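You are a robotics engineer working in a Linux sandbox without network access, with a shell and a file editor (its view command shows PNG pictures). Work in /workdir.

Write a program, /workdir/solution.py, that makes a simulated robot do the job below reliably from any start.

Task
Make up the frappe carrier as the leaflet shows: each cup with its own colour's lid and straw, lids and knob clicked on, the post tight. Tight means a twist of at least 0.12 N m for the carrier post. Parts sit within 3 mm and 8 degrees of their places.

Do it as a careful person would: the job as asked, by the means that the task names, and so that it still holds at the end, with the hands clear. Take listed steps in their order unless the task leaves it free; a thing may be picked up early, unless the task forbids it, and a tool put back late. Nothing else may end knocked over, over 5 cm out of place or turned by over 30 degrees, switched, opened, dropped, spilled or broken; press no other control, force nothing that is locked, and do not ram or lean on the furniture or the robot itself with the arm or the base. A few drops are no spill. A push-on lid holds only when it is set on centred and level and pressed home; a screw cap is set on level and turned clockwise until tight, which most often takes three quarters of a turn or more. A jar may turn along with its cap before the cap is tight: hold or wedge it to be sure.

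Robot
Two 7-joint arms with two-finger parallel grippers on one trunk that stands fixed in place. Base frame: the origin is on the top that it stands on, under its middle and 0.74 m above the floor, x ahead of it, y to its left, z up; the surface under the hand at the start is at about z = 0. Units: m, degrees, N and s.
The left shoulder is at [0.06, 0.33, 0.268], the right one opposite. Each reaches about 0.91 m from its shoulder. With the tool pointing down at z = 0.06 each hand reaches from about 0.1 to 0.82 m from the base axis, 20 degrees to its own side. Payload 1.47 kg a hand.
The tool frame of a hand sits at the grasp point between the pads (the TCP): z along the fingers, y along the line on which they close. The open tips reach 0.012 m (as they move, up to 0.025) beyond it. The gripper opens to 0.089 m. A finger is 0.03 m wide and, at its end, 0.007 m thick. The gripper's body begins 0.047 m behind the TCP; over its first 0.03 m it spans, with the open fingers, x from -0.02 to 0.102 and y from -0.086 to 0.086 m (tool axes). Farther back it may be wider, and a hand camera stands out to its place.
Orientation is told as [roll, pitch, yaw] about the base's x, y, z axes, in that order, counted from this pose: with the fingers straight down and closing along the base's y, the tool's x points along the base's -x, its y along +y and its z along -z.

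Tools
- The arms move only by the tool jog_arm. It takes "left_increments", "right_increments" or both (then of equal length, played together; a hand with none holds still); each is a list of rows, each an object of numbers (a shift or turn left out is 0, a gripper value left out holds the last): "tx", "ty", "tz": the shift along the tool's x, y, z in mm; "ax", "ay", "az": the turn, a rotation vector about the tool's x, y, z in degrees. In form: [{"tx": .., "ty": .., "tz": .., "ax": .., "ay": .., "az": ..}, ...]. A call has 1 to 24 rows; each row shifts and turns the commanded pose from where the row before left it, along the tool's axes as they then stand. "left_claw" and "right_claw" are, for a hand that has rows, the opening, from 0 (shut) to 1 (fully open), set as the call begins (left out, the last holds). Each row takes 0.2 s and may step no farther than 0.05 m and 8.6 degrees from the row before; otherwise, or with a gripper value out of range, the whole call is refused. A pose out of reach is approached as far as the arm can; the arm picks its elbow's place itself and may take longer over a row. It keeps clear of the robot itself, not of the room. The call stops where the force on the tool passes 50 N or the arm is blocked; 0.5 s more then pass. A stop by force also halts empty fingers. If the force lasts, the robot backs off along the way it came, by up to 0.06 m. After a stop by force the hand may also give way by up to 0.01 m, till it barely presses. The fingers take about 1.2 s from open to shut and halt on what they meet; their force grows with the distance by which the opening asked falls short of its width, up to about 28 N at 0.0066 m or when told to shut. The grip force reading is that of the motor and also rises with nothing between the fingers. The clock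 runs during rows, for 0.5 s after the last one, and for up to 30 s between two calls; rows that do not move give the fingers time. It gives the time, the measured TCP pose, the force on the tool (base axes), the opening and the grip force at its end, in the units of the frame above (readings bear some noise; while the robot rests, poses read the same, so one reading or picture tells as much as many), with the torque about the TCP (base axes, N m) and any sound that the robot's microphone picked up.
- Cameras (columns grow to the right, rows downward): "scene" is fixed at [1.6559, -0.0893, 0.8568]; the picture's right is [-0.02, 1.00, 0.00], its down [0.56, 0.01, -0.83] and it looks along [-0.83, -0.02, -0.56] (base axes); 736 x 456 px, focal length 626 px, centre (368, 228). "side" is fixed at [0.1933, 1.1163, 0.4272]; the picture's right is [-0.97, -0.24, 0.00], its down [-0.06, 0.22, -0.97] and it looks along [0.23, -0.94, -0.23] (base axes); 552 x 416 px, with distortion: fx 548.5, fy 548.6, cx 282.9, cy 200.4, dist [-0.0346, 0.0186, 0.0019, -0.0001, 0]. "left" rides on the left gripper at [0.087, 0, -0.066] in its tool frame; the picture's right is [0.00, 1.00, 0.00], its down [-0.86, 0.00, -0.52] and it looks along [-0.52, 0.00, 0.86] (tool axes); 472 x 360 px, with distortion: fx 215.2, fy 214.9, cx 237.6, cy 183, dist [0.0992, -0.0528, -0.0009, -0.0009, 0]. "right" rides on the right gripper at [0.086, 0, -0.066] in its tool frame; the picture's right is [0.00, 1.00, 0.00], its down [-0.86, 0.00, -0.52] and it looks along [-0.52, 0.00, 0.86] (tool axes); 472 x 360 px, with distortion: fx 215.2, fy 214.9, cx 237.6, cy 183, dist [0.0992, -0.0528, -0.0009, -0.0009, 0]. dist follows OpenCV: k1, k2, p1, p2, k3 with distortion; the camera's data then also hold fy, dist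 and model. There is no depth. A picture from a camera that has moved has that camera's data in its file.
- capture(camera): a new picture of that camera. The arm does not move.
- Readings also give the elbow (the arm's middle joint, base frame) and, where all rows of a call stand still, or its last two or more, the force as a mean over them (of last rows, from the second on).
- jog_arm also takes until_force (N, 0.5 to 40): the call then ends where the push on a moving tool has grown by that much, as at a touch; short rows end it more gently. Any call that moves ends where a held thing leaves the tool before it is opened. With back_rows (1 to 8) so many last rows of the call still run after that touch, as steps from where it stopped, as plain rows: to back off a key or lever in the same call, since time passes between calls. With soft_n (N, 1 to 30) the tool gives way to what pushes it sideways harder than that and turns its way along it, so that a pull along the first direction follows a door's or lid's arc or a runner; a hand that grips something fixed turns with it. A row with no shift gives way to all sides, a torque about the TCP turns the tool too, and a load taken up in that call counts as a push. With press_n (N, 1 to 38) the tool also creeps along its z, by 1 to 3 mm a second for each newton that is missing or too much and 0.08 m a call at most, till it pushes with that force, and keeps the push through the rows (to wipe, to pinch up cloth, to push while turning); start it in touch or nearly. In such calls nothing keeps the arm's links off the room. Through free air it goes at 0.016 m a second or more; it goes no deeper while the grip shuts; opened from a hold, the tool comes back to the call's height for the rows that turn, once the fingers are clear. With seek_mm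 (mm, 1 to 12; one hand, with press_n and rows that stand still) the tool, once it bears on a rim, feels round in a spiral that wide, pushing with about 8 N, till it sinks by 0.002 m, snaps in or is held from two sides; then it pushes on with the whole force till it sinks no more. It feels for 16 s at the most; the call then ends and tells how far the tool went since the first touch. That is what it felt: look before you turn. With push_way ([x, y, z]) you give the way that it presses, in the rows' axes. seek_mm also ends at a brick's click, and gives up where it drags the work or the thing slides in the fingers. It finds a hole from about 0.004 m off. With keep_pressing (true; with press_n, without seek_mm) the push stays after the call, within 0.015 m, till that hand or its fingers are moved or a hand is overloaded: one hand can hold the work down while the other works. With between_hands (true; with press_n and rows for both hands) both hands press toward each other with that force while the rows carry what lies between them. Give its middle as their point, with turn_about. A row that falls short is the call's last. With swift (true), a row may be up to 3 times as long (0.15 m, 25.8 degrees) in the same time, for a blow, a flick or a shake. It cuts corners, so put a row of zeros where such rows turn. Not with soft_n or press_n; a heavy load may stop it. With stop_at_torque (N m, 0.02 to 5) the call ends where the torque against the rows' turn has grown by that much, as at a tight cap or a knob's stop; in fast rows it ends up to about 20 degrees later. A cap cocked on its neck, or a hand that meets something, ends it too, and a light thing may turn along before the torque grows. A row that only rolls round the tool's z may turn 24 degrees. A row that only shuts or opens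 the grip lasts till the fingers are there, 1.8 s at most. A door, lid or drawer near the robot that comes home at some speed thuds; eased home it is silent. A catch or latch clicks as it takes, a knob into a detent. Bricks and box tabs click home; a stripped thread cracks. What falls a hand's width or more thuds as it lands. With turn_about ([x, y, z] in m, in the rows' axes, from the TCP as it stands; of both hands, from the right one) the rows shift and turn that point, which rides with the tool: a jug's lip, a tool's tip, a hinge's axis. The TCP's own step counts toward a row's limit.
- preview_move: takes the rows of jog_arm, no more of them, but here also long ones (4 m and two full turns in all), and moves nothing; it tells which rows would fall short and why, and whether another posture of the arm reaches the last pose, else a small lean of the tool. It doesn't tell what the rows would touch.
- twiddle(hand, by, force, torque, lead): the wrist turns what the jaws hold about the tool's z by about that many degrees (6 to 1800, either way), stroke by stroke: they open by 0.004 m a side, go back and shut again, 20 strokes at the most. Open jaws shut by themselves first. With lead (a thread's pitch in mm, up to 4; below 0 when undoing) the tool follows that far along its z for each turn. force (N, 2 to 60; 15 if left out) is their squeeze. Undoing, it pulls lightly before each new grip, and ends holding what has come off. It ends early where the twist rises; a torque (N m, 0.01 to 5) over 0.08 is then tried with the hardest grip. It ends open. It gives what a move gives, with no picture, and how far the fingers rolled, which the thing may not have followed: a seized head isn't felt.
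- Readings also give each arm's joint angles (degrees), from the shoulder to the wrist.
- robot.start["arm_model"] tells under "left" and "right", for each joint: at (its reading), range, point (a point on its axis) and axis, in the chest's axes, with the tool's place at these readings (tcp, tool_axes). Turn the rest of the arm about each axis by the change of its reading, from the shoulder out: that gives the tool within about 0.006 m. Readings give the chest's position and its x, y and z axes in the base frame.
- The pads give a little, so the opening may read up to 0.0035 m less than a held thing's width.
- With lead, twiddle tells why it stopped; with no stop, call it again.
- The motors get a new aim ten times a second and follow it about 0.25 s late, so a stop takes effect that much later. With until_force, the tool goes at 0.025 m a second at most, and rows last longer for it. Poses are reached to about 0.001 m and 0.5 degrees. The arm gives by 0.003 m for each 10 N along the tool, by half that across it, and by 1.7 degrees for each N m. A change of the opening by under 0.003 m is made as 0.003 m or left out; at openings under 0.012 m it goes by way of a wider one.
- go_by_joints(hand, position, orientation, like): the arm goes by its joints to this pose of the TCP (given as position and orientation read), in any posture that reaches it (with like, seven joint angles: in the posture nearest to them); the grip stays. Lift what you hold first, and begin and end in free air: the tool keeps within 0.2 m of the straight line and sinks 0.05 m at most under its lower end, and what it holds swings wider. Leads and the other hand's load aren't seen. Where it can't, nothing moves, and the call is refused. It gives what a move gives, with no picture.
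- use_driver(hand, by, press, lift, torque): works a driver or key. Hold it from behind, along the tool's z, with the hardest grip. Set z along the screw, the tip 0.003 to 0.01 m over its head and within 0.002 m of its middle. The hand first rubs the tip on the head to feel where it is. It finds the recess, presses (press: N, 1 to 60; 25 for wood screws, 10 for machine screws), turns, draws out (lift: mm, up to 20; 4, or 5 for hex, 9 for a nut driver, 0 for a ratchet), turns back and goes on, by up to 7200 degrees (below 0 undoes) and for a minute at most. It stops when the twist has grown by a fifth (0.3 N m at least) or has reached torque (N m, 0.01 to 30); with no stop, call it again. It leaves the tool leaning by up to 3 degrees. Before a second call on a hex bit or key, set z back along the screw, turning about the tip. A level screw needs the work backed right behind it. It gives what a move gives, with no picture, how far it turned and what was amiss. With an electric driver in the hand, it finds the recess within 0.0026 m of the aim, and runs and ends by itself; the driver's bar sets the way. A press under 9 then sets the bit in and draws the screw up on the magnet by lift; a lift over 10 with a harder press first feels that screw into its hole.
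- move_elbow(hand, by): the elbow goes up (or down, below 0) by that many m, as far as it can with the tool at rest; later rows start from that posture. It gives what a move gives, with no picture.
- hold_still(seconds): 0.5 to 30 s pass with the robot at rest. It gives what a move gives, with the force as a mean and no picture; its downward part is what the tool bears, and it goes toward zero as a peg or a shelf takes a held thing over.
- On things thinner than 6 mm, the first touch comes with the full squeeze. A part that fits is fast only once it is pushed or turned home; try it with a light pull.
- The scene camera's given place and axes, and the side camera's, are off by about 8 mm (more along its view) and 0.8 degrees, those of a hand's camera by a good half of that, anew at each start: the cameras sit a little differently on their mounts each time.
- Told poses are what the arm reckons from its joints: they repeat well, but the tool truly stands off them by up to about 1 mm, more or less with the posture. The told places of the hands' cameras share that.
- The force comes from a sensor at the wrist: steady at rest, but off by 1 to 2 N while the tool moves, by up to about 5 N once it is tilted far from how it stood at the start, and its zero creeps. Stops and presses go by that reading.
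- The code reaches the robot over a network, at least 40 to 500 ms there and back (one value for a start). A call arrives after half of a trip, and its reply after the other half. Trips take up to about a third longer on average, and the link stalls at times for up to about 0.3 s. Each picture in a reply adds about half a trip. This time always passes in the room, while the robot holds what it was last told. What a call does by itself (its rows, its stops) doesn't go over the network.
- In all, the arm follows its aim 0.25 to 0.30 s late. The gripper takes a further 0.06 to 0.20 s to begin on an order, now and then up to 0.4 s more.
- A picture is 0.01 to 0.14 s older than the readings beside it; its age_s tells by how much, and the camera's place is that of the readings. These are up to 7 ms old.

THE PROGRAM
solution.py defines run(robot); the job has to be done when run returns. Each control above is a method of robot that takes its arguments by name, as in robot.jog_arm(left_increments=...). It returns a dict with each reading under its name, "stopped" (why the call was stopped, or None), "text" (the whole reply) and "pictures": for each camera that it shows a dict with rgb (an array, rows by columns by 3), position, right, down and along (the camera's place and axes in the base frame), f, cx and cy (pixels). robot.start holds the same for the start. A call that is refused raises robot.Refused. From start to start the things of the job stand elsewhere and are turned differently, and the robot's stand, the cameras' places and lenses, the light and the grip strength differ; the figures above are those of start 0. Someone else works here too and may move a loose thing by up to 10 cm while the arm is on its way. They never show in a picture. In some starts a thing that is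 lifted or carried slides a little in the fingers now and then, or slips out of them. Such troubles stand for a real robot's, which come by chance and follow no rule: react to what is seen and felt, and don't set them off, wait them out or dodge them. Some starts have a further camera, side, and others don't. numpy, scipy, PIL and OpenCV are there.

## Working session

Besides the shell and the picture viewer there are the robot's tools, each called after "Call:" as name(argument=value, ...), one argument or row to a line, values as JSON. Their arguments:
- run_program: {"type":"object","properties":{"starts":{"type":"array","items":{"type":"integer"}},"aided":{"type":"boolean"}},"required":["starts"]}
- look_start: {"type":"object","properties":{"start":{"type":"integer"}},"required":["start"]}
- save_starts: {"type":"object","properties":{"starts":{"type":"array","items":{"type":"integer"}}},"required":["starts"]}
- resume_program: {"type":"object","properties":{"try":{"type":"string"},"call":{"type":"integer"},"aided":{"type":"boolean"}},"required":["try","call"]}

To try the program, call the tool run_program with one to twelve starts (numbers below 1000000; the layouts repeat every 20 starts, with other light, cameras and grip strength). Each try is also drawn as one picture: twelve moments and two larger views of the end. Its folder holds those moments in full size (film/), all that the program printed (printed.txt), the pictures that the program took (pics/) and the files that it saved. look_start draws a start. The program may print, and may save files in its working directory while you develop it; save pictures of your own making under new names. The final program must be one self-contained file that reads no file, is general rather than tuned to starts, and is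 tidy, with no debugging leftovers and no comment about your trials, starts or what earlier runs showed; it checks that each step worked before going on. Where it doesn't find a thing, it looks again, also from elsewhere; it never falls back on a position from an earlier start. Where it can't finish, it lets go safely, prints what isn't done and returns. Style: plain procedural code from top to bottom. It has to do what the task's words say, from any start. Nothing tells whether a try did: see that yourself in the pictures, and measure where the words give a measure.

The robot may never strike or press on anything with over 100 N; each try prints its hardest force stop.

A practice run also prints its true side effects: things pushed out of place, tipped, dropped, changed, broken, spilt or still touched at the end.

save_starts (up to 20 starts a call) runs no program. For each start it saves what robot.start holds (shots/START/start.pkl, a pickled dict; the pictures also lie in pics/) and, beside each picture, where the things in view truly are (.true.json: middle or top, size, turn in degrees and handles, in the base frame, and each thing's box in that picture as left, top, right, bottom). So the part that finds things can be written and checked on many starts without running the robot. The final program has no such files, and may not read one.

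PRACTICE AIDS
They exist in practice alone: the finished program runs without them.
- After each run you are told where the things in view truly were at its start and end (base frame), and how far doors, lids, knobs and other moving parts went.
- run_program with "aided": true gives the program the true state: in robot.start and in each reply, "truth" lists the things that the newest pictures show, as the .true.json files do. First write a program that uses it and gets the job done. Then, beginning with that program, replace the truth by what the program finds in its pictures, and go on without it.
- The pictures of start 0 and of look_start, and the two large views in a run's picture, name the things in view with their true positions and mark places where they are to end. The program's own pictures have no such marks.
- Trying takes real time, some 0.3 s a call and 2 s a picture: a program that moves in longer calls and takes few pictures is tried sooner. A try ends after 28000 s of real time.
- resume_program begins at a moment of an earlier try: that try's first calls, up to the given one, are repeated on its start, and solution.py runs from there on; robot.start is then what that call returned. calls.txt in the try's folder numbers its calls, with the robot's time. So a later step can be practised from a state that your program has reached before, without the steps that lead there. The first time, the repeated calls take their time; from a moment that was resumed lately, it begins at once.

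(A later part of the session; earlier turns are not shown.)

```bash
cd /workdir && cat src/c_*.py src/d_*.py
```

```text
# ---------------------------------------------------------------- the arm and the room round it

def call(control, **arguments):
    try:
        state['reply'] = getattr(state['robot'], control)(**arguments)
    except state['robot'].Refused as refusal:
        raise RuntimeError(f'{control} was refused: {refusal}')
    state['clicked'] |= any(sound in str(state['reply'].get('heard')) for sound in ('click', 'snap'))
    return state['reply']


def reading(name):
    return np.array(state['reply'][f"{state['hand']}_{name}"], float)


def tool_pose():
    return reading('position'), Rotation.from_euler('xyz', reading('orientation'), degrees=True).as_matrix() * [-1, 1, -1]


def shoulder(hand=None):
    start = state['robot'].start
    return np.add(start['chest position'], start['arm_model'][hand or state['hand']]['point'][0])


def chain(joints):
    """For rows of joint angles: the tool's places and axes, and a point and the direction of each joint's axis."""
    model = state['robot'].start['arm_model'][state['hand']]
    turn = np.tile(np.eye(3), (len(joints), 1, 1))
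    shift = np.tile(state['robot'].start['chest position'], (len(joints), 1))
    points, axes = [], []
    for i, (point, axis) in enumerate(zip(np.array(model['point']), unit(np.array(model['axis'])))):
        points.append(turn @ point + shift)
        axes.append(turn @ axis)
        turn = turn @ turned(np.radians(joints[:, i:i + 1] - model['at'][i]) * axis)
        shift = points[-1] - turn @ point
    return turn @ model['tcp'] + shift, turn @ np.transpose(model['tool_axes']), np.stack(points, 1), np.stack(axes, 1)


def postures(places, turns):
    """Joint angles with the elbow up for these tool poses, which of them are within easy reach, and the joints' places."""
    model = state['robot'].start['arm_model'][state['hand']]
    low, high = np.transpose(model['range'])
    joints = np.tile([0.0, 0, 0, 90, 0, 90, 0], (len(places), 1))
    wrist = places - 0.2 * turns[:, :, 2] - shoulder()
    joints[:, 0] = np.degrees(np.arctan2(wrist[:, 1], wrist[:, 0])) * model['axis'][0][2]
    _, now, _, axes = chain(joints)
    rest_of_turn = Rotation.from_matrix(turns @ now.transpose(0, 2, 1)).as_quat()
    joints[:, 6] = 2 * np.degrees(np.arctan2(np.sum(rest_of_turn[:, :3] * axes[:, 6], 1), rest_of_turn[:, 3]))
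    free = [0, 1, 3, 4, 5, 6]
    for _ in range(20):
        place, now, points, axes = chain(joints)
        error = np.hstack([places - place, 0.3 * Rotation.from_matrix(turns @ now.transpose(0, 2, 1)).as_rotvec()])
        slopes = np.concatenate([np.cross(axes, place[:, None] - points), 0.3 * axes], 2)[:, free]
        step = np.linalg.solve(slopes @ slopes.transpose(0, 2, 1) + 1e-4 * np.eye(6), slopes @ error[:, :, None])[:, :, 0]
        joints[:, free] += np.degrees(step / np.maximum(1, np.abs(step).max(1, keepdims=True) / 0.4))
        joints[:, 6] = (joints[:, 6] + 180) % 360 - 180
        joints[:, :6] = np.clip(joints[:, :6], low[:6] + 5, high[:6] - 5)
    easy = (np.linalg.norm(error, axis=1) < 0.001) & (np.abs(joints[:, 6]) < 145) & (joints[:, 5] > 14)
    return joints, easy & (np.linalg.norm(points[:, 5] - shoulder(), axis=1) < 0.638), points


def box_points(boxes, spacing):
    points = []
    for a, b in np.array(boxes):
        grid = np.stack(np.meshgrid(*[np.linspace(i, j, int(abs(j - i) / spacing) + 2) for i, j in zip(a, b)]), -1).reshape(-1, 3)
        points.append(grid[np.any(np.isclose(grid, a) | np.isclose(grid, b), 1)])
    return np.concatenate(points).astype(np.float32)


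@functools.lru_cache(None)
def hand_points(gap):
    """Points on the finger tips, and on the rest of the hand, in tool axes."""
    fingers = finger_boxes(gap)
    return box_points(fingers[:4], 0.007), box_points([*fingers[4:], *HAND], 0.014)


def obstacles(skip=None):
    """Maps of the height of all that is known, widened by 2, 8, 20 and 48 mm."""
    other_arm = (*shoulder(OTHER[state['hand']])[:2], 0.1, 0.9)
    heights, maps = height_map(skip, state['fixtures'] + [other_arm], 0.006), {}
    kernels = [cv2.getStructuringElement(shape, (3, 3)) for shape in (cv2.MORPH_RECT, cv2.MORPH_CROSS, cv2.MORPH_CROSS)]
    for n in range(24):
        heights = cv2.dilate(heights, kernels[n % 3])
        if 2 * n + 2 in (2, 8, 20, 48):
            maps[2 * n + 2] = heights
    return maps


def headroom(heights, points):
    """For each row of points, by how much the lowest one clears the height map."""
    return (points[..., 2] - height_at(heights, points)).min(1)


def carried(points, places, turns):
    """Points in tool axes, for each of these tool poses."""
    return places[:, None].astype(np.float32) + points @ turns.transpose(0, 2, 1).astype(np.float32)


def arm_headroom(maps, joints):
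    """By how much the upper arm, the forearm and the wrist clear the things under them."""
    links = [joints[:, a] + (joints[:, b] - joints[:, a]) * share for a, b in ((1, 3), (3, 5), (5, 6)) for share in (0.25, 0.5, 0.75, 1)]
    return headroom(maps[48], np.stack(links, 1)) - 0.05


def pose_costs(places, turns, gap, maps):
    """How awkward it is to come down on these tool poses: infinite where the hand would touch or the arm not reach."""
    tips, body = hand_points(round(float(gap), 3))
    costs = (1 + turns[:, 2, 2]) * 1.5
    costs[turns[:, 2, 2] > 0.04] = np.inf
    for hand, place, turn in state['barred']:
        near = (np.linalg.norm((places - place) * [1, 1, 0.4], axis=1) < 0.04) & (np.sum(turns * turn, (1, 2)) > 2.7)
        costs[near & (hand == state['hand'])] = np.inf
    for points, least, margin, wider in ((tips, 0, 2, 8), (body, 0.005, 8, 20)):
        left = np.flatnonzero(np.isfinite(costs))
        for chunk in np.array_split(left, len(left) // 300 + 1) if len(left) else []:
            world = carried(points, places[chunk], turns[chunk])
            costs[chunk] += np.where(headroom(maps[margin], world) < least, np.inf, 0.5 * (headroom(maps[wider], world) < least))
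    left = np.flatnonzero(np.isfinite(costs))
    if len(left):
        joints, easy, points = postures(places[left], turns[left])
        easy &= (arm_headroom(maps, points) > 0) & (np.linalg.norm(points[:, 5] + 0.07 * UP - shoulder(), axis=1) < 0.642)
        strain = 0.3 * (joints[:, 6] / 145) ** 4 + 0.2 * (joints[:, 4] / 90) ** 2 + np.maximum(0, 35 - joints[:, 5]) / 60
        costs[left] += np.where(easy, strain, np.inf)
    return costs


def tool_poses(p, a, feet, axes):
    """For each way of holding a part (its foot and axis in tool axes), 24 tool poses round the part at p, a."""
    spokes = rings(np.array([[1.0, 0]]), a, 24)[0]
    part = np.stack([spokes, np.cross(a, spokes), np.broadcast_to(a, spokes.shape)], 2)
    radial = unit(np.cross([0, -1, 0], axes))
    turns = part @ np.stack([radial, np.cross(axes, radial), axes], 1)[:, None]
    return (p - (turns @ feet[:, None, :, None])[..., 0]).reshape(-1, 3), turns.reshape(-1, 3, 3)


def load():
    """The part in the hand, with its pose brought up to date; None if the hand is empty."""
    for thing in parts():
        if thing['held']:
            place, turn = tool_pose()
            thing['p'], thing['a'] = place + turn @ thing['held'][0], turn @ thing['held'][1]
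            return thing
    return None


def follow(poses, step=0.04, claw=None, **options):
    """Moves the tool through these poses in straight lines; tells why it was stopped, if it was."""
    rows, ends, (place, turn) = [], [], tool_pose()
    for goal, goal_turn in poses:
        spin = Rotation.from_matrix(turn.T @ goal_turn).as_rotvec()
        count = int(max(np.linalg.norm(goal - place) / step, np.degrees(np.linalg.norm(spin)) / 8)) + 1
        for i in range(count):
            shift = (goal - place) / count @ turn @ turned(spin * i / count)
            rows.append(dict(zip(('tx', 'ty', 'tz', 'ax', 'ay', 'az'), np.r_[shift * 1000, np.degrees(spin) / count].tolist())))
            ends.append(place + (goal - place) * (i + 1) / count)
        place, turn = goal, goal_turn
    if claw is not None:
        options[state['hand'] + '_claw'] = float(np.clip(claw / FULL_GAP, 0, 1))
    for chunk in np.array_split(np.arange(len(rows)), (len(rows) - 1) // 24 + 1):
        stopped = call('jog_arm', **{state['hand'] + '_increments': [rows[i] for i in chunk]}, **options)['stopped']
        if load() and reading('finger_gap') < 0.4 * load()['width']:
            raise RuntimeError(f"the {load()['name']} slipped out of the fingers")
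        if stopped or np.linalg.norm(reading('position') - ends[chunk[-1]]) > 0.008:
            return stopped or 'it fell short'
    return None


def rise(height, **options):
    place, turn = tool_pose()
    return follow([(place + height * UP, turn)], **options)


def set_gap(gap):
    follow([tool_pose()], claw=gap)


def swing(turn, place):
    """A tool's orientation as its lean (a rotation vector) and its turn from the direction of the arm."""
    axis = np.cross(-UP, turn[:, 2])
    lean = unit(axis) * np.arctan2(np.linalg.norm(axis), -turn[2, 2])
    ahead, arm = turned(-lean) @ turn[:, 0], place - 0.2 * turn[:, 2] - shoulder()
    heading = np.arctan2(arm[1], arm[0])
    return np.r_[lean, heading + (np.arctan2(ahead[1], ahead[0]) - heading + np.pi) % (2 * np.pi) - np.pi]


def on_top(xy):
    """How far points lie inside the part of the table between the robot and the mat's far side."""
    corners = [shoulder('left'), shoulder('right'), *slab_corners('mat')] if things['mat']['p'] is not None else None
    if corners is None:
        return np.ones(xy.shape[:-1])
    hull = cv2.convexHull(np.float32(corners)[:, :2].copy())[:, 0]
    sides = unit(np.roll(hull, -1, 0) - hull)
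    return ((xy[..., None, 1] - hull[:, 1]) * sides[:, 0] - (xy[..., None, 0] - hull[:, 0]) * sides[:, 1]).min(-1)


def raise_elbow():
    """Brings the elbow back up to where the plans reckon with it."""
    elbow = postures(*(part[None] for part in tool_pose()))[2][0, 3]
    if np.linalg.norm(elbow - reading('elbow')) > 0.07 and elbow[2] > reading('elbow')[2] + 0.004:
        call('move_elbow', hand=state['hand'], by=float(elbow[2] - reading('elbow')[2]))


def route(goal, goal_turn, points, spacing):
    """Poses on the way to a goal that is low, short, within reach and over bare table, for the hand with these points."""
    (place, turn), maps = tool_pose(), obstacles()
    first, last = swing(turn, place), swing(goal_turn, goal)
    count = max(np.linalg.norm((goal - place)[:2]) / spacing, np.abs(last - first).max() / (4 * spacing), 6)
    share = np.linspace(0, 1, int(count) + 2)[:, None]
    angles = first + (last - first) * share
    turns = turned(angles[:, :3]) @ turned(angles[:, 3:] * UP) * [1, -1, -1]
    bulges = np.vstack([0 * UP] + [width * level(np.arange(8) * np.pi / 4) for width in (0.05, 0.11, 0.2)])
    paths = (place + (goal - place) * share + bulges[:, None] * np.sin(np.pi * share)) * [1, 1, 0]
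    costs = 0.25 * np.linalg.norm(np.diff(paths, axis=1), axis=2).sum(1)
    lower = np.minimum(maps[20], 0.3)  # What is higher than that has to be passed at its side.
    for i, path in enumerate(paths):
        world = carried(points, path, turns)
        needed = 0.012 - headroom(lower, world)
        needed[[0, -1]] = place[2], goal[2]
        needed = np.minimum(np.maximum.accumulate(needed), np.maximum.accumulate(needed[::-1])[::-1])
        path[:, 2] = np.max([needed, np.r_[needed[1:], 0], np.r_[0, needed[:-1]]], 0)
        costs[i] += path[:, 2].mean() + (np.inf if height_at(maps[2], world[1:]).max() > 0.5 else 0)
    _, easy, joints = postures(paths.reshape(-1, 3), np.tile(turns, (len(paths), 1, 1)))
    costs += 3 * (~easy | (arm_headroom(maps, joints) < 0)).reshape(len(paths), -1).mean(1)
    if load():
        costs += np.mean(3 * np.clip(0.12 - on_top(paths), 0, 1) + 0.25 * (height_at(maps[20], paths) > 0.012), 1)
    return list(zip(paths[np.argmin(costs)], turns)) if np.isfinite(costs.min()) else None


def travel(goal, goal_turn, claw=None):
    """Goes up, across and down to a pose."""
    (place, turn), held = tool_pose(), load()
    points = np.vstack(hand_points(round(float(reading('finger_gap')), 3)) + (hand_points(round(claw, 3)) if claw else ()))
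    if held:
        part = slices(held).reshape(-1, 3)
        sag = np.clip(part[:, 2].max() - place[2] + finger_reach(held['width']), 0, 0.03)  # It may slide down by so much.
        points = np.vstack([points, (part - sag * UP - place) @ turn]).astype(np.float32)
    spacing, stopped = 0.02 if held else 0.03, 'there is no clear way'
    poses = route(goal, goal_turn, points, spacing)
    if poses:
        stopped = poses[0][0][2] > place[2] + 0.004 and rise(poses[0][0][2] - place[2], step=spacing)
        stopped = stopped or follow([*poses[1:], (poses[-1][0], goal_turn), (goal, goal_turn)], step=1.25 * spacing, claw=claw)
    if stopped:
        state['barred'].append((state['hand'], goal, goal_turn))
    expect(stopped)
    raise_elbow()


def expect(stopped):
    if stopped:
        raise RuntimeError(f'the arm was stopped: {stopped}')


def go_by_joints(place, turn):
    joints = postures(place[None], turn[None])[0][0]
    angles = Rotation.from_matrix(turn * [-1, 1, -1]).as_euler('xyz', degrees=True)
    expect(call('go_by_joints', hand=state['hand'], position=place.tolist(), orientation=angles.tolist(), like=joints.tolist())['stopped'])


def upright_tool(heading):
    """The tool pointing down with its camera on this side."""
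    return turned(heading * UP) * [1, -1, -1]


def ready_pose():
    side = np.sign(shoulder()[1])
    return shoulder() * [1, 1, 0] + [0.25, -0.1 * side, 0.42], upright_tool(-0.4 * side)


def go_ready():
    """Takes the empty hand up to where it is clear of everything, and untwists the arm there."""
    travel(*ready_pose())
    go_by_joints(*ready_pose())


def park():
    """Takes the hand out to its own side and back."""
    heading = 2.2 * np.sign(shoulder()[1])
    go_by_joints(shoulder() * [1, 1, 0] + 0.4 * level(heading) + 0.42 * UP, upright_tool(heading))


# ---------------------------------------------------------------- looking

FLAT_PLAY = (0.02, 0.02, 1e-5, 1e-5, 1e-5, 0.1)


def look(name=None):
    name = name or state['hand']
    picture = state['robot'].capture(camera=name)['pictures'][name]
    view = make_view(name, picture, tool_pose() if name == state['hand'] else None, reading('finger_gap'))
    state['count'] = view['number'] = state['count'] + 1
    if load():
        view['load'] = slices(load())
    elif name == state['hand']:
        state['views'] = state['views'][-13:] + [view]
    return view


def views_of(thing):
    """The pictures taken since the thing last moved."""
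    return [view for view in state['views'] if view['number'] > thing['moved']]


def camera_seat():
    """The place of the hand's camera and the way that it looks, in tool axes."""
    start, hand = state['robot'].start, state['hand']
    turn = Rotation.from_euler('xyz', start[hand + '_orientation'], degrees=True).as_matrix() * [-1, 1, -1]
    return np.subtract(start['pictures'][hand]['position'], start[hand + '_position']) @ turn, start['pictures'][hand]['along'] @ turn


def sight_line(point):
    """The direction from the hand's camera to a point."""
    place, turn = tool_pose()
    return unit(point - place - turn @ camera_seat()[0])


def look_at(point, distance, earlier=(), lowest=0.0, tries=3):
    """Takes a picture of a point, from as different a side as it can from those of the earlier pictures."""
    (eye, along), maps = camera_seat(), obstacles()
    leans = np.radians([-30, -15, 0, 15, 0, 15])
    feet = eye + along * distance * np.array([1, 1, 1, 1, 1.3, 1.3])[:, None]
    places, turns = tool_poses(point, UP, feet, -np.column_stack([np.sin(leans), 0 * leans, np.cos(leans)]))
    places[:, 2] = np.maximum(places[:, 2], lowest)
    costs = pose_costs(places - 0.02 * UP, turns, FULL_GAP, {margin: maps[max(margin, 20)] for margin in maps})
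    sights = places + turns @ eye - point
    costs += 0.5 * np.linalg.norm(places - reading('position'), axis=1) + 3 * np.linalg.norm(sights, axis=1) + 2 * (unit(sights)[:, 2] < 0.7)
    costs += 0.7 * (headroom(maps[2], point + sights[:, None] * np.linspace(0.06 / distance, 1, 40)[:, None]) < 0)
    for view in earlier:
        costs += 2 * np.exp(-np.sum((unit(sights) - unit(view['eye'] - point)) ** 2, 1) / 0.25)
    if not np.isfinite(costs.min()):
        raise RuntimeError('there is no place to look from')
    try:
        travel(places[np.argmin(costs)], turns[np.argmin(costs)], FULL_GAP)
    except RuntimeError:
        if not tries:
            raise
        return look_at(point, distance, earlier, lowest, tries - 1)
    return look()


def table_spots(step, margin):
    """Spots on the mat, between it and the robot, and within a margin round that."""
    spots = spots_round(things['mat']['p'], 0.8, step)
    spots = spots[(on_top(spots) > -margin) | (inside('mat', spots) > -0.13) & (on_top(spots) > -2 * margin)]
    for x, y, radius, _ in STAND + [(*shoulder(hand)[:2], 0.06, 0) for hand in OTHER]:
        spots = spots[np.linalg.norm(spots - [x, y], axis=1) > radius + 0.015]
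    return spots


def adopt(thing, found, views):
    """Takes over a pose that a search gave, and sharpens it."""
    thing['score'], thing['p'], thing['a'] = found
    fit(thing, views, (0.004, 0.004, 0.001) + (0.1 if tilt(thing['a']) > 1 else 1e-4,) * 3, pivot=middle(thing))
    straws = [things[colour + ' straw'] for colour in COLOURS]
    if thing['kind'] == 'straw' and all(s['p'] is not None and tilt(s['a']) < 10 and not s['placed'] for s in straws):
        feet = np.array([straw['p'] for straw in straws]) * [1, 1, 0]
        if np.abs(feet - feet.mean(0)).max() < 0.07:
            things['rack'].update(p=feet.mean(0), a=np.linalg.svd(feet - feet.mean(0))[2][0])


def find_carrier():
    """Finds the carrier from afar, then from close by, and with it how the cameras sit."""
    carrier = things['carrier']
    for attempt in range(4):
        scene = look('scene')
        score, p, a = search(carrier, [scene], np.tile(spots_round(np.array([0.45, 0.0]), 0.5, 0.01), (12, 1)))
        far = p if score > 0.4 else np.array([0.45, 0.25 * (attempt - 1.5), 0])
        views = [look_at(far, 0.4, lowest=0.36)]
        score, p, a = search(carrier, views, np.tile(spots_round(far, 0.08 if score > 0.4 else 0.35, 0.008), (30, 1)))
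        if score > 0.55:
            carrier['p'], carrier['a'] = p, a
            state['mount']['scene'][:3] = np.clip((p - far) @ scene['axes'], -0.04, 0.04)
            return scene, views
    raise RuntimeError('the carrier is nowhere to be seen')


def find_flat(name, views, spots, axes):
    thing = things[name]
    tries = [search(thing, views, spots, axes=axes())]
    while max(found[0] for found in tries) < 0.45 and len(tries) < 4:
        tries.append(search(thing, views, spots, axes=axes()))
    thing['score'], thing['p'], thing['a'] = max(tries, key=lambda found: found[0])
    fit(thing, views, FLAT_PLAY, (6, 4, 3, 2))


def calibrate(views):
    """Finds how the hand's camera sits on its mount, from four pictures of the carrier."""
    carrier = things['carrier']
    while len(views) < 4:
        views.append(look_at(carrier['p'], 0.3, views, lowest=0.23))
    fit(carrier, views, FLAT_PLAY, (10, 8, 6, 4, 3, 2, 2, 1.5), mount=True)
    if match(carrier, views)[0] < 0.6:
        raise RuntimeError('the pictures of the carrier do not agree')
    balance(views)


def survey():
    """Finds the carrier, the mat, the leaflet and all the parts."""
    scene, views = find_carrier()
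    carrier, mat = things['carrier'], things['mat']
    fit(carrier, [scene], (1e-5,) * 6, (6, 4, 3, 2), mount=True)
    find_flat('mat', [scene] + views, spots_round(carrier['p'], 0.1, 0.003), lambda: carrier['a'])
    balance([scene])
    spots = np.tile(spots_round(carrier['p'], 0.6, 0.015), (8, 1))
    away = np.arctan2(*(spots - carrier['p'][:2]).T[::-1])
    find_flat('leaflet', [scene] + views, spots, lambda: level(away - np.pi / 2 + random.uniform(-1.1, 1.1, len(spots))))
    calibrate(views)
    look_round()
    for name in ('mat', 'leaflet'):
        fit(things[name], state['views'], FLAT_PLAY, (8, 6, 4, 3, 2))
    balance(state['views'])
    loose = [thing for thing in things.values() if thing['kind'] in SHAPES]
    spots = table_spots(0.004, 0.04)
    for thing in loose:
        found = search(thing, state['views'], spots[inside('mat', spots) > -0.03])
        if found[0] > 0.38:
            adopt(thing, found, state['views'])
    for thing in loose:
        if thing['p'] is None or match(thing, state['views'])[0] < 0.6:
            found = find(thing, state['views'], spots)
            if found[0] > 0.38:
                adopt(thing, found, state['views'])
    if things['post']['p'] is not None:  # The pin that it stands on stays there.
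        state['fixtures'].append((*things['post']['p'][:2], 0.006, 0.022))
    pots = [thing for thing in parts() if thing['kind'] == 'pot']
    wells = min(itertools.permutations(POT_WELLS), key=lambda wells: sum(
        np.linalg.norm(pot['p'] - on_carrier(*well, 0)) for pot, well in zip(pots, wells)))
    for pot, well in zip(pots + [thing for thing in loose if thing['kind'] == 'pot' and thing['p'] is None], wells):
        pot['well'] = well


def look_round(count=3):
    """Takes pictures of both ends of the mat."""
    mat = things['mat']
    for end in sorted((mat['p'] + 0.28 * mat['a'], mat['p'] - 0.28 * mat['a']), key=lambda end: end[1]):
        views = []
        while len(views) < count:
            views.append(look_at(end, 0.34, views, lowest=0.23))


def turn_right_way(thing, views, last):
    """A post or straw that lies looks much the same from both ends; in doubt, it fell away from where its foot was."""
    shifts = np.arange(-0.014, 0.0145, 0.001)[:, None] * thing['a']
    feet = thing['p'] + np.vstack([shifts, shifts + (0.075 + size(thing)[1] / 2) * thing['a']])
    axes = np.repeat([thing['a'], -thing['a']], len(shifts), 0)
    scores = rate(thing, feet, axes, views, [cover(view, thing) for view in views], 300)[0]
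    nearer = np.repeat([1, -1], len(shifts)) * np.sign((middle(thing) - last)[:2] @ thing['a'][:2])
    best = np.argmax(scores + nearer * (0.1 if thing['kind'] == 'straw' else 0.004))
    thing['p'], thing['a'] = feet[best], axes[best]


def doubtful(thing, least):
    """Whether a part needs a closer look: it matches poorly, leans or stands on an edge, and hasn't had one yet."""
    rim = thing['p'] + 0.5 * SHAPES[thing['kind']][1, 0] * level(np.arange(8) * np.pi / 4)
    uneven = np.ptp(height_at(relief(thing), rim[None])) > 0
    return thing['studied'] <= thing['moved'] and (thing['score'] < least or tilt(thing['a']) > 1 or uneven)


def study(thing):
    """Measures a part from close by and from three sides; tells whether it is there."""
    views = []
    while len(views) < 3:
        views.append(look_at(middle(thing), 0.2, views))
    found = find(thing, views, spots_round(middle(thing), 0.03, 0.003), 1)
    adopt(thing, (0, thing['p'], thing['a']), views)
    thing['score'] = match(thing, views)[0]
    if found[0] > thing['score'] - 0.04:
        adopt(thing, found, views)
    if thing['kind'] in ('post', 'straw') and tilt(thing['a']) > 45:
        turn_right_way(thing, views, thing.get('last', thing['p']))
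    thing['studied'] = state['count']
    return thing['score'] > 0.45


def seek(thing):
    """Looks for a part that isn't where it was: first round its last place, then over the whole table."""
    near, thing['moved'] = thing['p'] is not None, state['count']
    if near:
        thing['last'] = thing['p']
    for attempt in range(0 if near else 2, 4):
        thing['p'] = None
        if attempt == 0:
            for _ in range(3):
                look_at(np.r_[thing['last'][:2], 0.03], 0.3, views_of(thing), lowest=0.2)
        if attempt == 2:
            for point in (things['mat']['p'], (things['mat']['p'] + shoulder() * [1, 1, 0]) / 2):
                look_at(point, 0.4, views_of(thing), lowest=0.25)
            look_round(2)
        review(views_of(thing))
        found = find(thing, views_of(thing), spots_round(thing['last'], 0.2, 0.004) if attempt < 2 else table_spots(0.004, 0.1), 1)
        if found[0] > (0.45, 0.38, 0.38, 0.3)[attempt]:
            adopt(thing, found, views_of(thing))
            if study(thing):
                return
    thing['p'] = None
    raise RuntimeError(f"the {thing['name']} is nowhere to be seen")


def review(views, target=None):
    """Follows other parts that these pictures show to have moved; one picture serves only for loose, standing ones."""
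    several = len(views) > 1
    if several:
        measure_carrier(views)
    for thing in parts():
        near = min(np.linalg.norm(middle(thing) - view['eye']) for view in views) < 0.45
        if near and thing is not target and (several or not thing['placed']):
            score, sight = match(thing, views)
            if sight > 0.7 and score < 0.22:
                found = find(thing, views, spots_round(thing['p'], 0.13, 0.003), 0.75 * several)
                if found[0] > 0.58 and np.linalg.norm(found[1] - thing['p']) > 0.008:
                    thing['moved'], thing['placed'] = views[0]['number'] - 1, False
                    adopt(thing, found, views)


def locate(thing):
    """Measures a loose part from the hand's pose above it; tells whether the hand is still in place to take it."""
    view, (p, a) = look(), (thing['p'], thing['a'])
    review([view], thing)
    fit(thing, [view], (0.004, 0.004, 1e-4, 1e-4, 1e-4, 1e-4), (6, 4, 2))
    thing['score'] = match(thing, [view])[0]
    if thing['score'] > 0.4 and np.linalg.norm(thing['p'] - p) < 0.008:
        fit(thing, [view], (0.003, 0.003, 3e-4) + (0.01 if tilt(a) > 1 else 1e-4,) * 3, pivot=middle(thing))
        return not doubtful(thing, 0.62)
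    thing['p'], thing['a'] = p, a
    found = search(thing, [view], spots_round(middle(thing), 0.13, 0.003))
    if found[0] > 0.55 and np.linalg.norm(found[1] - p) > 0.006:
        thing['moved'] = view['number'] - 1
        adopt(thing, found, [view])
    elif thing['faint'] and thing['studied'] > thing['moved']:
        return True
    else:  # It may just show badly from here.
        thing['faint'] = study(thing) and np.linalg.norm(thing['p'] - p) < 0.005
        if thing['score'] <= 0.45:
            seek(thing)
    return False


def ends_at(straw, view, hidden, feet, axes):
    """From 0 to 1, how plainly the straw's colour reaches just as far as these feet."""
    sight = unit(view['eye'] - feet)
    across = np.cross(np.cross(axes, sight), axes)
    step = 0.0028 * axes / np.maximum(np.linalg.norm(across, axis=1, keepdims=True), 0.2)
    pixels = project(view, (feet + size(straw)[0] * unit(across))[:, None] + step[:, None] * np.array([[1], [2], [-1], [-2]]))
    own = has_paint(view, pixels, straw['colour'])
    return np.where(sample(hidden, pixels, 9).max(1) > feet[:, 2], 0.5, own[:, :2].mean(1) * (1 - own[:, 2:].mean(1)))


def measure_grip(thing, view, lifted=True):
    """Measures how the part sits between the fingers, allowing for a slide or a swivel; tells how well that fits."""
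    place, turn = view['tool']
    pivot, hidden = place + turn[:, 2] * (finger_reach(thing['width']) - 0.008), cover(view, thing)
    across = unit(np.cross(turn[:, 1], UP))
    slides = np.array([0.003 * across, 0.008 * np.cross(turn[:, 1], across)])
    hangs = lifted and abs((middle(thing) - pivot) @ across) < 0.012  # Then its weight makes it slide rather than swivel.
    unlikely = (0.06, 0.03 if lifted else 0.06, 0.08 if hangs else 0.05)
    play = 0.2 if thing['kind'] != 'straw' else 0.05 if lifted else 0.002  # A straw's swivel shows only at its foot.
    slips = np.outer(np.maximum(0, np.arange(-6, 4.2 * lifted, 0.1)), [0, 1, 0])
    for spread, count in ((1, 3000), (0.35, 900), (0.12, 450)):
        noise = random.normal(size=(count, 3)) * spread * random.choice([0, 0.5, 1, 1.4], (count, 3))
        slips = np.vstack([slips, np.resize(slips, (count, 3)) + noise])
        swivel = turned(play * slips[:, 2:] * turn[:, 1])
        feet, axes = pivot + swivel @ (thing['p'] - pivot) + slips[:, :2] @ slides, swivel @ thing['a']
        scores, sight = rate(thing, feet, axes, [view], [hidden], 120)
        if thing['kind'] == 'straw':
            scores *= 0.6 + 0.4 * ends_at(thing, view, hidden, feet, axes)
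        best = np.argsort(np.abs(slips) ** 0.7 @ unlikely - scores * sight / (sight + 0.05))[:6]
        slips = slips[best]
    thing['p'], thing['a'] = feet[best[0]], axes[best[0]]
    fit(thing, [view], (0.001, 0.0005, 0.001, 0.01, play / 10, 0.01), axes=turn, pivot=pivot)
    thing['held'], view['load'] = ((thing['p'] - place) @ turn, thing['a'] @ turn), slices(thing)
    return match(thing, [view])[0]


def measure_carrier(views):
    """Brings the carrier's pose up to date, and with it that of the parts on it; tells whether it was seen."""
    carrier = things['carrier']
    placed = [(thing, (thing['p'] - carrier['p']) @ frame(carrier)) for thing in parts() if thing['placed']]

    def take_along():
        for thing, local in placed:
            thing['p'] = on_carrier(*local)

    before = carrier['p'], carrier['a']
    fit(carrier, views, (0.002, 0.002, 1e-5, 1e-5, 1e-5, 0.01), (4, 2, 1.5))
    take_along()
    score, sight = match(carrier, views)
    if score < 0.45 and sight > 0.1:
        spots = np.tile(spots_round(before[0], 0.12, 0.004), (4, 1))
        found = search(carrier, views, spots, axes=unit(before[1] + random.normal(size=(len(spots), 3)) * [0.2, 0.2, 0]))
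        carrier['p'], carrier['a'] = found[1:] if found[0] > max(0.45, score + 0.1) else before
        take_along()
        fit(carrier, views, (0.002, 0.002, 1e-5, 1e-5, 1e-5, 0.01))
        take_along()
    return match(carrier, views)[0] > 0.35
```

```bash
cd /workdir && cat src/e_*.py
```

```text
# ---------------------------------------------------------------- taking and putting

def seat_of(thing):
    """The part that this one is set on; None if that is the carrier."""
    below = {'knob': 'post', 'lid': thing['colour'] + ' cup', 'straw': thing['colour'] + ' lid'}
    return things[below[thing['kind']]] if thing['kind'] in below else None


def goal(thing):
    """Where the part's foot belongs, and how far above that it begins to go in."""
    kind, below = thing['kind'], seat_of(thing)
    if kind == 'post':
        return on_carrier(0, 0, SLABS['carrier'][2]), 0.011
    if kind == 'knob':
        return below['p'] + 0.15 * below['a'], 0.012
    if kind == 'lid':
        return below['p'] + (size(below)[1] - LID_OVERLAP) * below['a'], LID_OVERLAP
    if kind == 'straw':
        top = below['p'] + size(below)[1] * below['a']
        return np.r_[top[:2], WELL_FLOOR + FLOOR], top[2] - WELL_FLOOR - FLOOR
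    well = thing['well'] if kind == 'pot' else {**CUP_WELLS, **TIN_WELLS}[thing['colour']]
    return on_carrier(*well, WELL_FLOOR), SLABS['carrier'][2] - WELL_FLOOR


@functools.lru_cache(None)
@functools.lru_cache(None)
def holds(kind):
    """The ways to hold a part: its foot and axis in tool axes, its width, the opening, a cost, and whether it can go in so."""
    ways, (radii, heights) = [], SHAPES[kind][1:-1].T
    leans = [sign * lean for lean in (0, 10, 20, 30, 45, 60, 75, 90, 110, 120, 135, 150, 165, 180) for sign in (1, -1)][1:-1]
    for (rank, (height, width, depth)), lean in itertools.product(enumerate(GRIPS[kind]), leans):
        axis = -np.array([np.sin(np.radians(lean)), 0, np.cos(np.radians(lean))])
        fitting = rank < 2 and abs(lean) <= LEANS[kind]
        for aside in (0, 0.008, -0.008) if rank < 2 or abs(lean) > 90 else (0,):
            foot = [aside, 0, finger_reach(width) - depth] - height * axis
            points = np.vstack(hand_points(width)) - foot
            along = points @ axis
            room = np.linalg.norm(points - along[:, None] * axis, axis=1) - np.interp(along - 0.001, heights, radii, -1, -1)
            cost = abs(lean) / 100 * fitting + 0.25 * rank + 0.3 * (aside != 0) + 3 * (kind == 'post' and (lean, aside) != (0, 0))
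            if room.min() > -0.0015:
                ways += [(foot, axis, width, width + 0.014, cost, fitting), (foot, axis, width, width + 0.007, cost + 1, fitting)]
    return [np.array(column) for column in zip(*ways)]


def hold_costs(thing, p, a, maps, wanted=True):
    """For each way to hold the part at this pose: the cost of the best tool pose, and that pose."""
    feet, axes, _, gaps, _, _ = holds(thing['kind'])
    places, turns = tool_poses(p, a, feet, axes)
    costs = np.full(len(places), np.inf)
    for gap in np.unique(gaps[np.broadcast_to(wanted, len(gaps))]):
        chosen = np.repeat(wanted & (gaps == gap), 24)
        costs[chosen] = pose_costs(places[chosen], turns[chosen], gap, maps)
    best = np.arange(len(feet)) * 24 + costs.reshape(-1, 24).argmin(1)
    return costs[best], places[best], turns[best]


def free_spots(thing, maps):
    """A few level, open spots within easy reach where the part can be set down, the best first."""
    spots = table_spots(0.02, 0)
    round_it = spots[:, None] + 0.05 * level(np.arange(8) * np.pi / 4)[:, :2]
    floor = height_at(height_map(thing), round_it)
    room = [headroom(maps[48], np.dstack([points, np.broadcast_to(0.009, points.shape[:2])])) > 0 for points in (spots[:, None], round_it)]
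    costs = np.linalg.norm(spots - thing['p'][:2], axis=1) + 0.4 * ~room[1] + 4 * np.clip(0.12 - on_top(spots), 0, 1)
    for hand in {state['hand'], 'right'}:
        costs += 4 * np.clip(np.abs(np.linalg.norm(spots - shoulder(hand)[:2], axis=1) - 0.47) - 0.12, 0, 1)
    costs[~room[0] | (np.ptp(floor, axis=1) > 0)] = np.inf
    chosen = []
    while np.isfinite(costs.min()) and len(chosen) < 3:
        chosen.append(spots[np.argmin(costs)])
        costs[np.linalg.norm(spots - chosen[-1], axis=1) < 0.09] = np.inf
    return chosen


def leaning(degrees, headings):
    return np.cos(np.radians(degrees)) * UP + np.sin(np.radians(degrees)) * level(headings)


def resting_poses(thing, maps):
    """How the part can be left at the free spots: its foot and axis as it is let go, and the tilt that it settles at."""
    spots, floor, stops = free_spots(thing, maps), relief(thing), []
    for (lean, settled, sink), spot in itertools.product(RELEASES[thing['kind']], spots):
        toward_arm = np.arctan2(*(shoulder()[:2] - spot)[::-1])
        axes = leaning(lean, toward_arm + np.radians([0, 60, -60, 120, -120, 180] if lean % 180 else [0]))
        feet, hemmed_in = (rest(thing, np.tile(spot, (len(axes), 1)), axes, heights) for heights in (floor, maps[20]))
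        stops += [(feet[i] + sink * UP, axes[i], settled) for i in np.flatnonzero(hemmed_in[:, 2] < feet[:, 2] + 0.001)]
    return stops


def plan(thing):
    """How to take a part: the tool's pose, the part's width, the opening, and where to leave it if it can't go straight in.

    Only the right hand puts parts in; the left one just brings them nearer. None if there is no way.
    """
    maps, right = obstacles(thing), state['hand'] == 'right'
    _, _, widths, gaps, own, fitting = holds(thing['kind'])
    stops, remaining = [None] * len(own), {}
    for wanted in (gaps > widths + 0.01, True):
        onward = own + hold_costs(thing, goal(thing)[0], UP, maps, fitting & wanted & right)[0]
        here, places, turns = hold_costs(thing, thing['p'], thing['a'], maps, wanted is True or np.isfinite(onward))
        if np.isfinite((here + onward).min()):
            break
    for stop in resting_poses(thing, maps) if np.isfinite(here.min()) and np.isinf((here + onward).min()) else []:
        costs = hold_costs(thing, *stop[:2], maps)[0]
        rest_of_way = remaining.get(stop[2], np.inf)
        if abs(tilt(stop[1]) - stop[2]) < 1:
            rest_of_way = (costs + onward).min() if right else 0
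            remaining[stop[2]] = min(remaining.get(stop[2], np.inf), rest_of_way)
        for i in np.flatnonzero(own + costs + rest_of_way < onward):
            onward[i], stops[i] = own[i] + costs[i] + rest_of_way, stop
        if np.isfinite((here + onward).min()):
            break
    best = np.argmin(here + onward)
    return (places[best], turns[best], widths[best], gaps[best], stops[best]) if np.isfinite((here + onward)[best]) else None


def choose_hand(thing):
    """Changes over to the hand that can take the part, the right one if it can; returns that hand's plan."""
    working = state['hand']
    for hand in ('right', 'left') if np.linalg.norm((thing['p'] - shoulder('right'))[:2]) > 0.6 else ('right',):
        state['hand'] = hand
        way = plan(thing)
        state['hand'] = working
        if way and hand != working:
            go_ready()
            park()
            state['hand'] = hand
            go_by_joints(*ready_pose())
            if not state['mount'][hand].any():
                calibrate([])
        if way:
            return way
    seek(thing)
    raise RuntimeError(f"there is no way to take the {thing['name']}")


def take(thing):
    """Grips a part and lifts it off; returns where it has to be set down first, if anywhere."""
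    for _ in range(6):
        if thing['p'] is None or doubtful(thing, 0.5) and not study(thing):
            seek(thing)
        place, turn, thing['width'], thing['gap'], stop = choose_hand(thing)
        if abs(reading('joint angles')[2]) > 80:
            go_ready()
        travel(place + 0.06 * UP, turn, thing['gap'])
        before = thing['p'], thing['a']
        if locate(thing):
            break
    else:
        raise RuntimeError(f"the {thing['name']} can't be made out")
    twist = turned(np.cross(before[1], thing['a']))
    place, turn = thing['p'] + twist @ (place - before[0]), twist @ turn
    follow([(place + 0.055 * UP, turn)])
    thing.update(moved=state['count'], placed=False, faint=False)
    follow([(place + 0.012 * UP, turn)], step=0.005, until_force=5)
    if reading('position')[2] < place[2] + 0.016:
        follow([(place, turn)], step=0.003, until_force=5)
    if reading('position')[2] > place[2] + 0.003:
        thing['score'] = 0
        raise RuntimeError(f"the fingers met something on their way to the {thing['name']}")
    set_gap(0)
    if not 0.5 * thing['width'] < reading('finger_gap') + 0.001 < thing['width'] + 0.005:
        thing['score'] = 0
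        raise RuntimeError(f"the fingers did not close on the {thing['name']}")
    place, turn = tool_pose()
    foot, axis = (thing['p'] - place) @ turn, thing['a'] @ turn
    thing['held'] = foot * [1, 0, 1], unit(axis * [1, 0, 1])
    if measure_grip(thing, look(), lifted=False) < 0.3:
        let_go(thing)
        thing['score'] = 0
        raise RuntimeError(f"what the fingers held doesn't look like the {thing['name']}")
    if thing['kind'] in ('post', 'straw') and tilt(thing['a']) < 20:
        expect(rise(0.04, step=0.008))
    return stop


def aim(thing, p, a):
    """The tool's pose, nearest to its present one, that puts the held part's foot at p and its axis along a."""
    turn = tool_pose()[1]
    axis = np.cross(turn @ thing['held'][1], a)
    turn = turned(unit(axis) * np.arcsin(min(1, np.linalg.norm(axis)))) @ turn
    return p - turn @ thing['held'][0], turn


def carry(thing, p, a, height):
    """Takes the held part to this height over a pose, with the hand turned so that it can come down; False if it can't."""
    places, turns = tool_poses(p, a, *(np.array([value]) for value in thing['held']))
    costs = pose_costs(places + 0.003 * UP, turns, thing['gap'], obstacles())
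    costs += 0.05 * (1 - turns[:, :, 0] @ tool_pose()[1][:, 0])
    if np.isfinite(costs.min()):
        place, turn = places[np.argmin(costs)] + height * UP, turns[np.argmin(costs)]
        if np.linalg.norm(place - reading('position')) > 0.012 or np.trace(turn.T @ tool_pose()[1]) < 2.99:
            travel(place + 0.025 * UP, turn)
        if follow([(place, turn)], step=0.005, until_force=5):  # It hangs lower than was thought.
            expect(rise(0.012, step=0.004))
    return np.isfinite(costs.min())


def let_go(thing):
    """Opens the fingers and takes the hand up from the part."""
    load()
    thing['held'], thing['moved'] = None, state['count']
    set_gap(thing['gap'])
    expect(rise(0.06, step=0.012))


def set_down(thing, stop=None):
    """Leaves the held part at a free spot."""
    for p, a, settled in itertools.chain([stop] if stop else [], resting_poses(thing, obstacles())):
        if carry(thing, p, a, 0.025):
            measure_grip(thing, look())
            follow([aim(thing, p + 0.012 * UP, a)], step=0.005, until_force=4)
            follow([aim(thing, p - 0.005 * UP, a)], step=0.0015, until_force=2.5)
            let_go(thing)
            axis = leaning(settled, np.arctan2(a[1], a[0]))
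            thing.update(p=rest(thing, middle(thing)[None, :2], axis[None], relief(thing))[0], a=axis, last=p)
            return
    raise RuntimeError(f"there is no free spot for the {thing['name']}")


def line_up(thing):
    """Brings the held part right over its seat, going by pictures of both; False if the grip doesn't allow it."""
    clear = {'lid': 0.035, 'knob': 0.035, 'straw': 0.085}.get(thing['kind'], 0.014)
    for _ in range(5):
        p, depth = goal(thing)
        if tilt(-thing['held'][1]) > LEANS[thing['kind']] or not carry(thing, p, UP, depth + clear):
            return False
        if thing['kind'] == 'straw':  # Its foot would not show against the lid.
            follow([aim(thing, thing['p'] + 0.018 * unit(sight_line(thing['p']) * [1, 1, 0]), UP)], step=0.006, until_force=4)
        view, expected = look(), thing['p']
        held = measure_grip(thing, view)
        if not measure_carrier([view]):
            return False
        if seat_of(thing):
            fit(seat_of(thing), [view], (0.0015, 0.0015, 1e-4, 1e-4, 1e-4, 1e-4))
        if held > 0.3 and np.linalg.norm(goal(thing)[0] - p) + np.linalg.norm(thing['p'] - expected) < 0.005 and tilt(thing['a']) < 4:
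            return True
    return False


def feel_for_seat(thing):
    """Dips the held part where its seat most likely is, until it goes in; returns that place, or None.

    Each touch rules out the places near it, and on a chamfer its height tells how far off the seat is.
    """
    (p, depth), (play, chamfer), side = goal(thing), SEATS[thing['kind']], tool_pose()[1][:, 1]
    grid = np.mgrid[-0.008:0.008:65j, -0.008:0.008:65j].transpose(1, 2, 0)
    seats = p + grid @ [np.cross(side, UP), side]
    belief, levels, above = (1 + np.sum((grid / (0.0016, 0.0009)) ** 2, 2)) ** -2, [], depth
    for _ in range(14):
        fits = 0.02 + np.exp(-0.5 * len(levels) * np.var(levels, 0) / 0.0003 ** 2) if levels else 1
        spot = seats.reshape(-1, 3)[np.argmax(cv2.GaussianBlur(belief * fits, (0, 0), play / 0.0004))]
        for height, step in ((0.008, 0.005), (0.003, 0.002)):
            follow([aim(thing, spot + (max(above, depth) + height) * UP, UP)], step=step, until_force=4)
        follow([aim(thing, spot + (depth - 0.008) * UP, UP)], step=0.0012, until_force=3)
        above = load()['p'][2] - p[2]
        if above < depth + (0.004 if thing['kind'] == 'lid' else -0.004):
            return spot
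        if above > depth + 0.012:
            break
        if not chamfer and not levels:  # The foot lies nearer or farther on the line of sight than was thought.
            sight = sight_line(thing['p'])
            seats = seats + (above - depth) * sight * [1, 1, 0] / min(sight[2], -0.5)
        misses = np.linalg.norm((seats - thing['p'])[..., :2], axis=2)
        belief = belief * (1 - 0.98 * np.exp(-(misses / play) ** 4))
        levels.append(above - np.minimum(misses, play + chamfer) * (chamfer > 0))
    return None


def lower(thing):
    """Lets the held part down into its seat; tells whether it went all the way."""
    spot = feel_for_seat(thing)
    if spot is None or thing['p'][2] > spot[2] + 0.015 and follow([aim(thing, spot + 0.008 * UP, UP)], step=0.005, until_force=4):
        return False
    follow([aim(thing, spot - 0.004 * UP, UP)], step=0.0012, until_force=3)
    return thing['kind'] == 'lid' or load()['p'][2] - spot[2] < 0.007


def press():
    """Pushes down, harder each time, until a click is heard; tells whether one was."""
    for force in (13, 20, 28, 36):
        if not state['clicked']:
            rise(-0.006 - 0.0006 * force, step=0.0012, until_force=force)
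    rise(min(0.012, max(0, reading('contact_force')[2]) * 0.0003), step=0.003)
    return state['clicked']


def press_knob(knob):
    """Pushes the knob home with the shut fingers: it takes more than the pads can hold it against."""
    turn = upright_tool(swing(*tool_pose()[::-1])[3])
    touch = knob['p'] + (size(knob)[1] + finger_reach(0)) * UP
    expect(follow([(touch + 0.03 * UP, turn)], step=0.01, claw=0))
    set_gap(0)
    follow([(touch - 0.005 * UP, turn)], step=0.002, until_force=3)
    home = press()
    expect(rise(0.06, step=0.012, claw=knob['gap']))
    return home


def tighten(post):
    """Screws the held post down until the wrist feels it tight; the fingers end open."""
    load()
    post['held'] = None
    for turn in (1000, 120, 120, 120, 120, 120, 120):
        if 'torque asked' in str(call('twiddle', hand=state['hand'], by=turn, lead=1.25, torque=0.17)['stopped']):
            return True
    return False


def measure_seat(thing, views):
    """Measures a part that was let go at its goal; tells how well it fits there."""
    measure_carrier(views[-1:])
    p = goal(thing)[0]
    thing['p'], thing['a'] = p, UP
    fit(thing, views, (0.003, 0.003, 0.001, 0.01, 0.01, 0.01), (4, 3, 2, 1.5))
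    if np.linalg.norm(thing['p'] - p) > 0.004 or tilt(thing['a']) > 5 or thing['kind'] in ('post', 'knob'):
        thing['p'], thing['a'] = p, UP
    return match(thing, views)[0]


def sits(thing):
    """Looks whether a part stands in its place; where a picture leaves a doubt, from more sides."""
    views, thing['placed'] = [look()], True
    while measure_seat(thing, views) < PLAIN[thing['kind']]:
        if len(views) == 3:
            thing.update(score=match(thing, views)[0], placed=False)
            found = find(thing, views, spots_round(thing['p'], 0.12, 0.003), 1)
            elsewhere = np.linalg.norm(found[1] - thing['p']) > 0.012 or tilt(found[2]) > 10
            if elsewhere and found[0] > max(0.45, thing['score'] + 0.1):
                adopt(thing, found, views)
                return False
            return thing['score'] > 0.6 * PLAIN[thing['kind']]
        views.append(look_at(middle(thing), 0.22, views))
    return True


def put_in(thing):
    """Puts the held part in its place and makes it fast; False if it has to be gripped anew first."""
    kind = thing['kind']
    for _ in range(3):
        if not line_up(thing):
            return False
        state['clicked'] = False
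        if lower(thing) and (kind != 'lid' or press()):
            break
        print(f"The {thing['name']} did not go in; trying again.")
        expect(rise(goal(thing)[1] + 0.01, step=0.008))
    else:
        return False
    foot, axis = thing['held']
    in_line = tilt(-axis) < 4 and np.linalg.norm(np.cross(foot, axis)) < 0.004
    fast = kind == 'lid' or kind == 'post' and in_line and tighten(thing)
    let_go(thing)
    if fast or kind == 'knob' and press_knob(thing):
        thing['placed'] = True
        measure_seat(thing, [look()])
    elif kind not in ('post', 'knob'):
        thing['placed'] = sits(thing)
    return True


def recover():
    """After a mishap: frees the hand, keeping a part that it still holds, and looks for one that fell."""
    thing = load()
    if not thing:
        set_gap(reading('finger_gap') + 0.012)
        rise(0.07, step=0.012)
    elif reading('finger_gap') > 0.4 * thing['width']:
        rise(0.04, step=0.01)
    else:
        thing['held'], thing['moved'] = None, state['count']
        over_seat = np.linalg.norm((thing['p'] - goal(thing)[0])[:2]) < 0.012
        rise(0.05, step=0.02, claw=thing['gap'])
        seated = over_seat and sits(thing)
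        thing['placed'] = seated and thing['kind'] not in ('post', 'knob', 'lid')
        if not seated:
            seek(thing)


def give_up():
    """Leaves a part that the hand still holds at a free spot, or else on what is below it."""
    thing = load()
    try:
        if thing:
            set_down(thing)
    except TROUBLES:
        if load():
            rise(-reading('position')[2], step=0.005, until_force=3)
            let_go(thing)


def bring(thing):
    """Brings one part to its place, by way of free spots where the grip has to change."""
    mishap = False
    for _ in range(12):
        try:
            if mishap:
                mishap = False
                recover()
            elif thing['held']:
                if state['hand'] == 'left' or not put_in(thing):
                    set_down(thing)
            else:
                stop = take(thing)
                if stop or not put_in(thing):
                    set_down(thing, stop)
        except TROUBLES as trouble:
            print(f"{thing['name']}: {trouble}")
            mishap = True
        if thing['placed']:
            return
    give_up()


def next_part():
    """The part whose turn it is: of the first kind that isn't done, the one tried least. None if all are in place."""
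    waiting = [thing for kind in SHAPES for thing in things.values() if thing['kind'] == kind and not thing['placed']]
    return min((thing for thing in waiting if thing['kind'] == waiting[0]['kind']), key=lambda thing: thing['tries'], default=None)


def look_over():
    """Looks from three sides whether all that was put in is still in place."""
    views = []
    while len(views) < 3:
        views.append(look_at(on_carrier(0, 0, 0.06), 0.3, views, lowest=0.25))
    review(views)


def run(robot):
    state.update(robot=robot, reply=robot.start, count=0, views=[], barred=[], fixtures=list(STAND), clicked=False,
                 mount={name: np.zeros(6) for name in ('left', 'right', 'scene')},
                 white={name: np.array([133.0, 122.0, 110.0]) for name in ('left', 'right', 'scene')})
    list_things()
    try:
        for state['hand'] in ('right', 'left'):
            rise(max(0, 0.4 - reading('position')[2]))
        park()
        state['hand'] = 'right'
        go_by_joints(*ready_pose())
        survey()
        while next_part() and next_part()['tries'] < 3:
            thing = next_part()
            thing['tries'] += 1
            bring(thing)
            if not next_part():
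                look_over()
        travel(*ready_pose())
    except TROUBLES as trouble:
        print(f'Stopping: {trouble}')
    missing = [thing['name'] for thing in things.values() if thing['kind'] in SHAPES and not thing['placed']]
    print('Not done: ' + ', '.join(missing) if missing else 'All parts are in place.')
```

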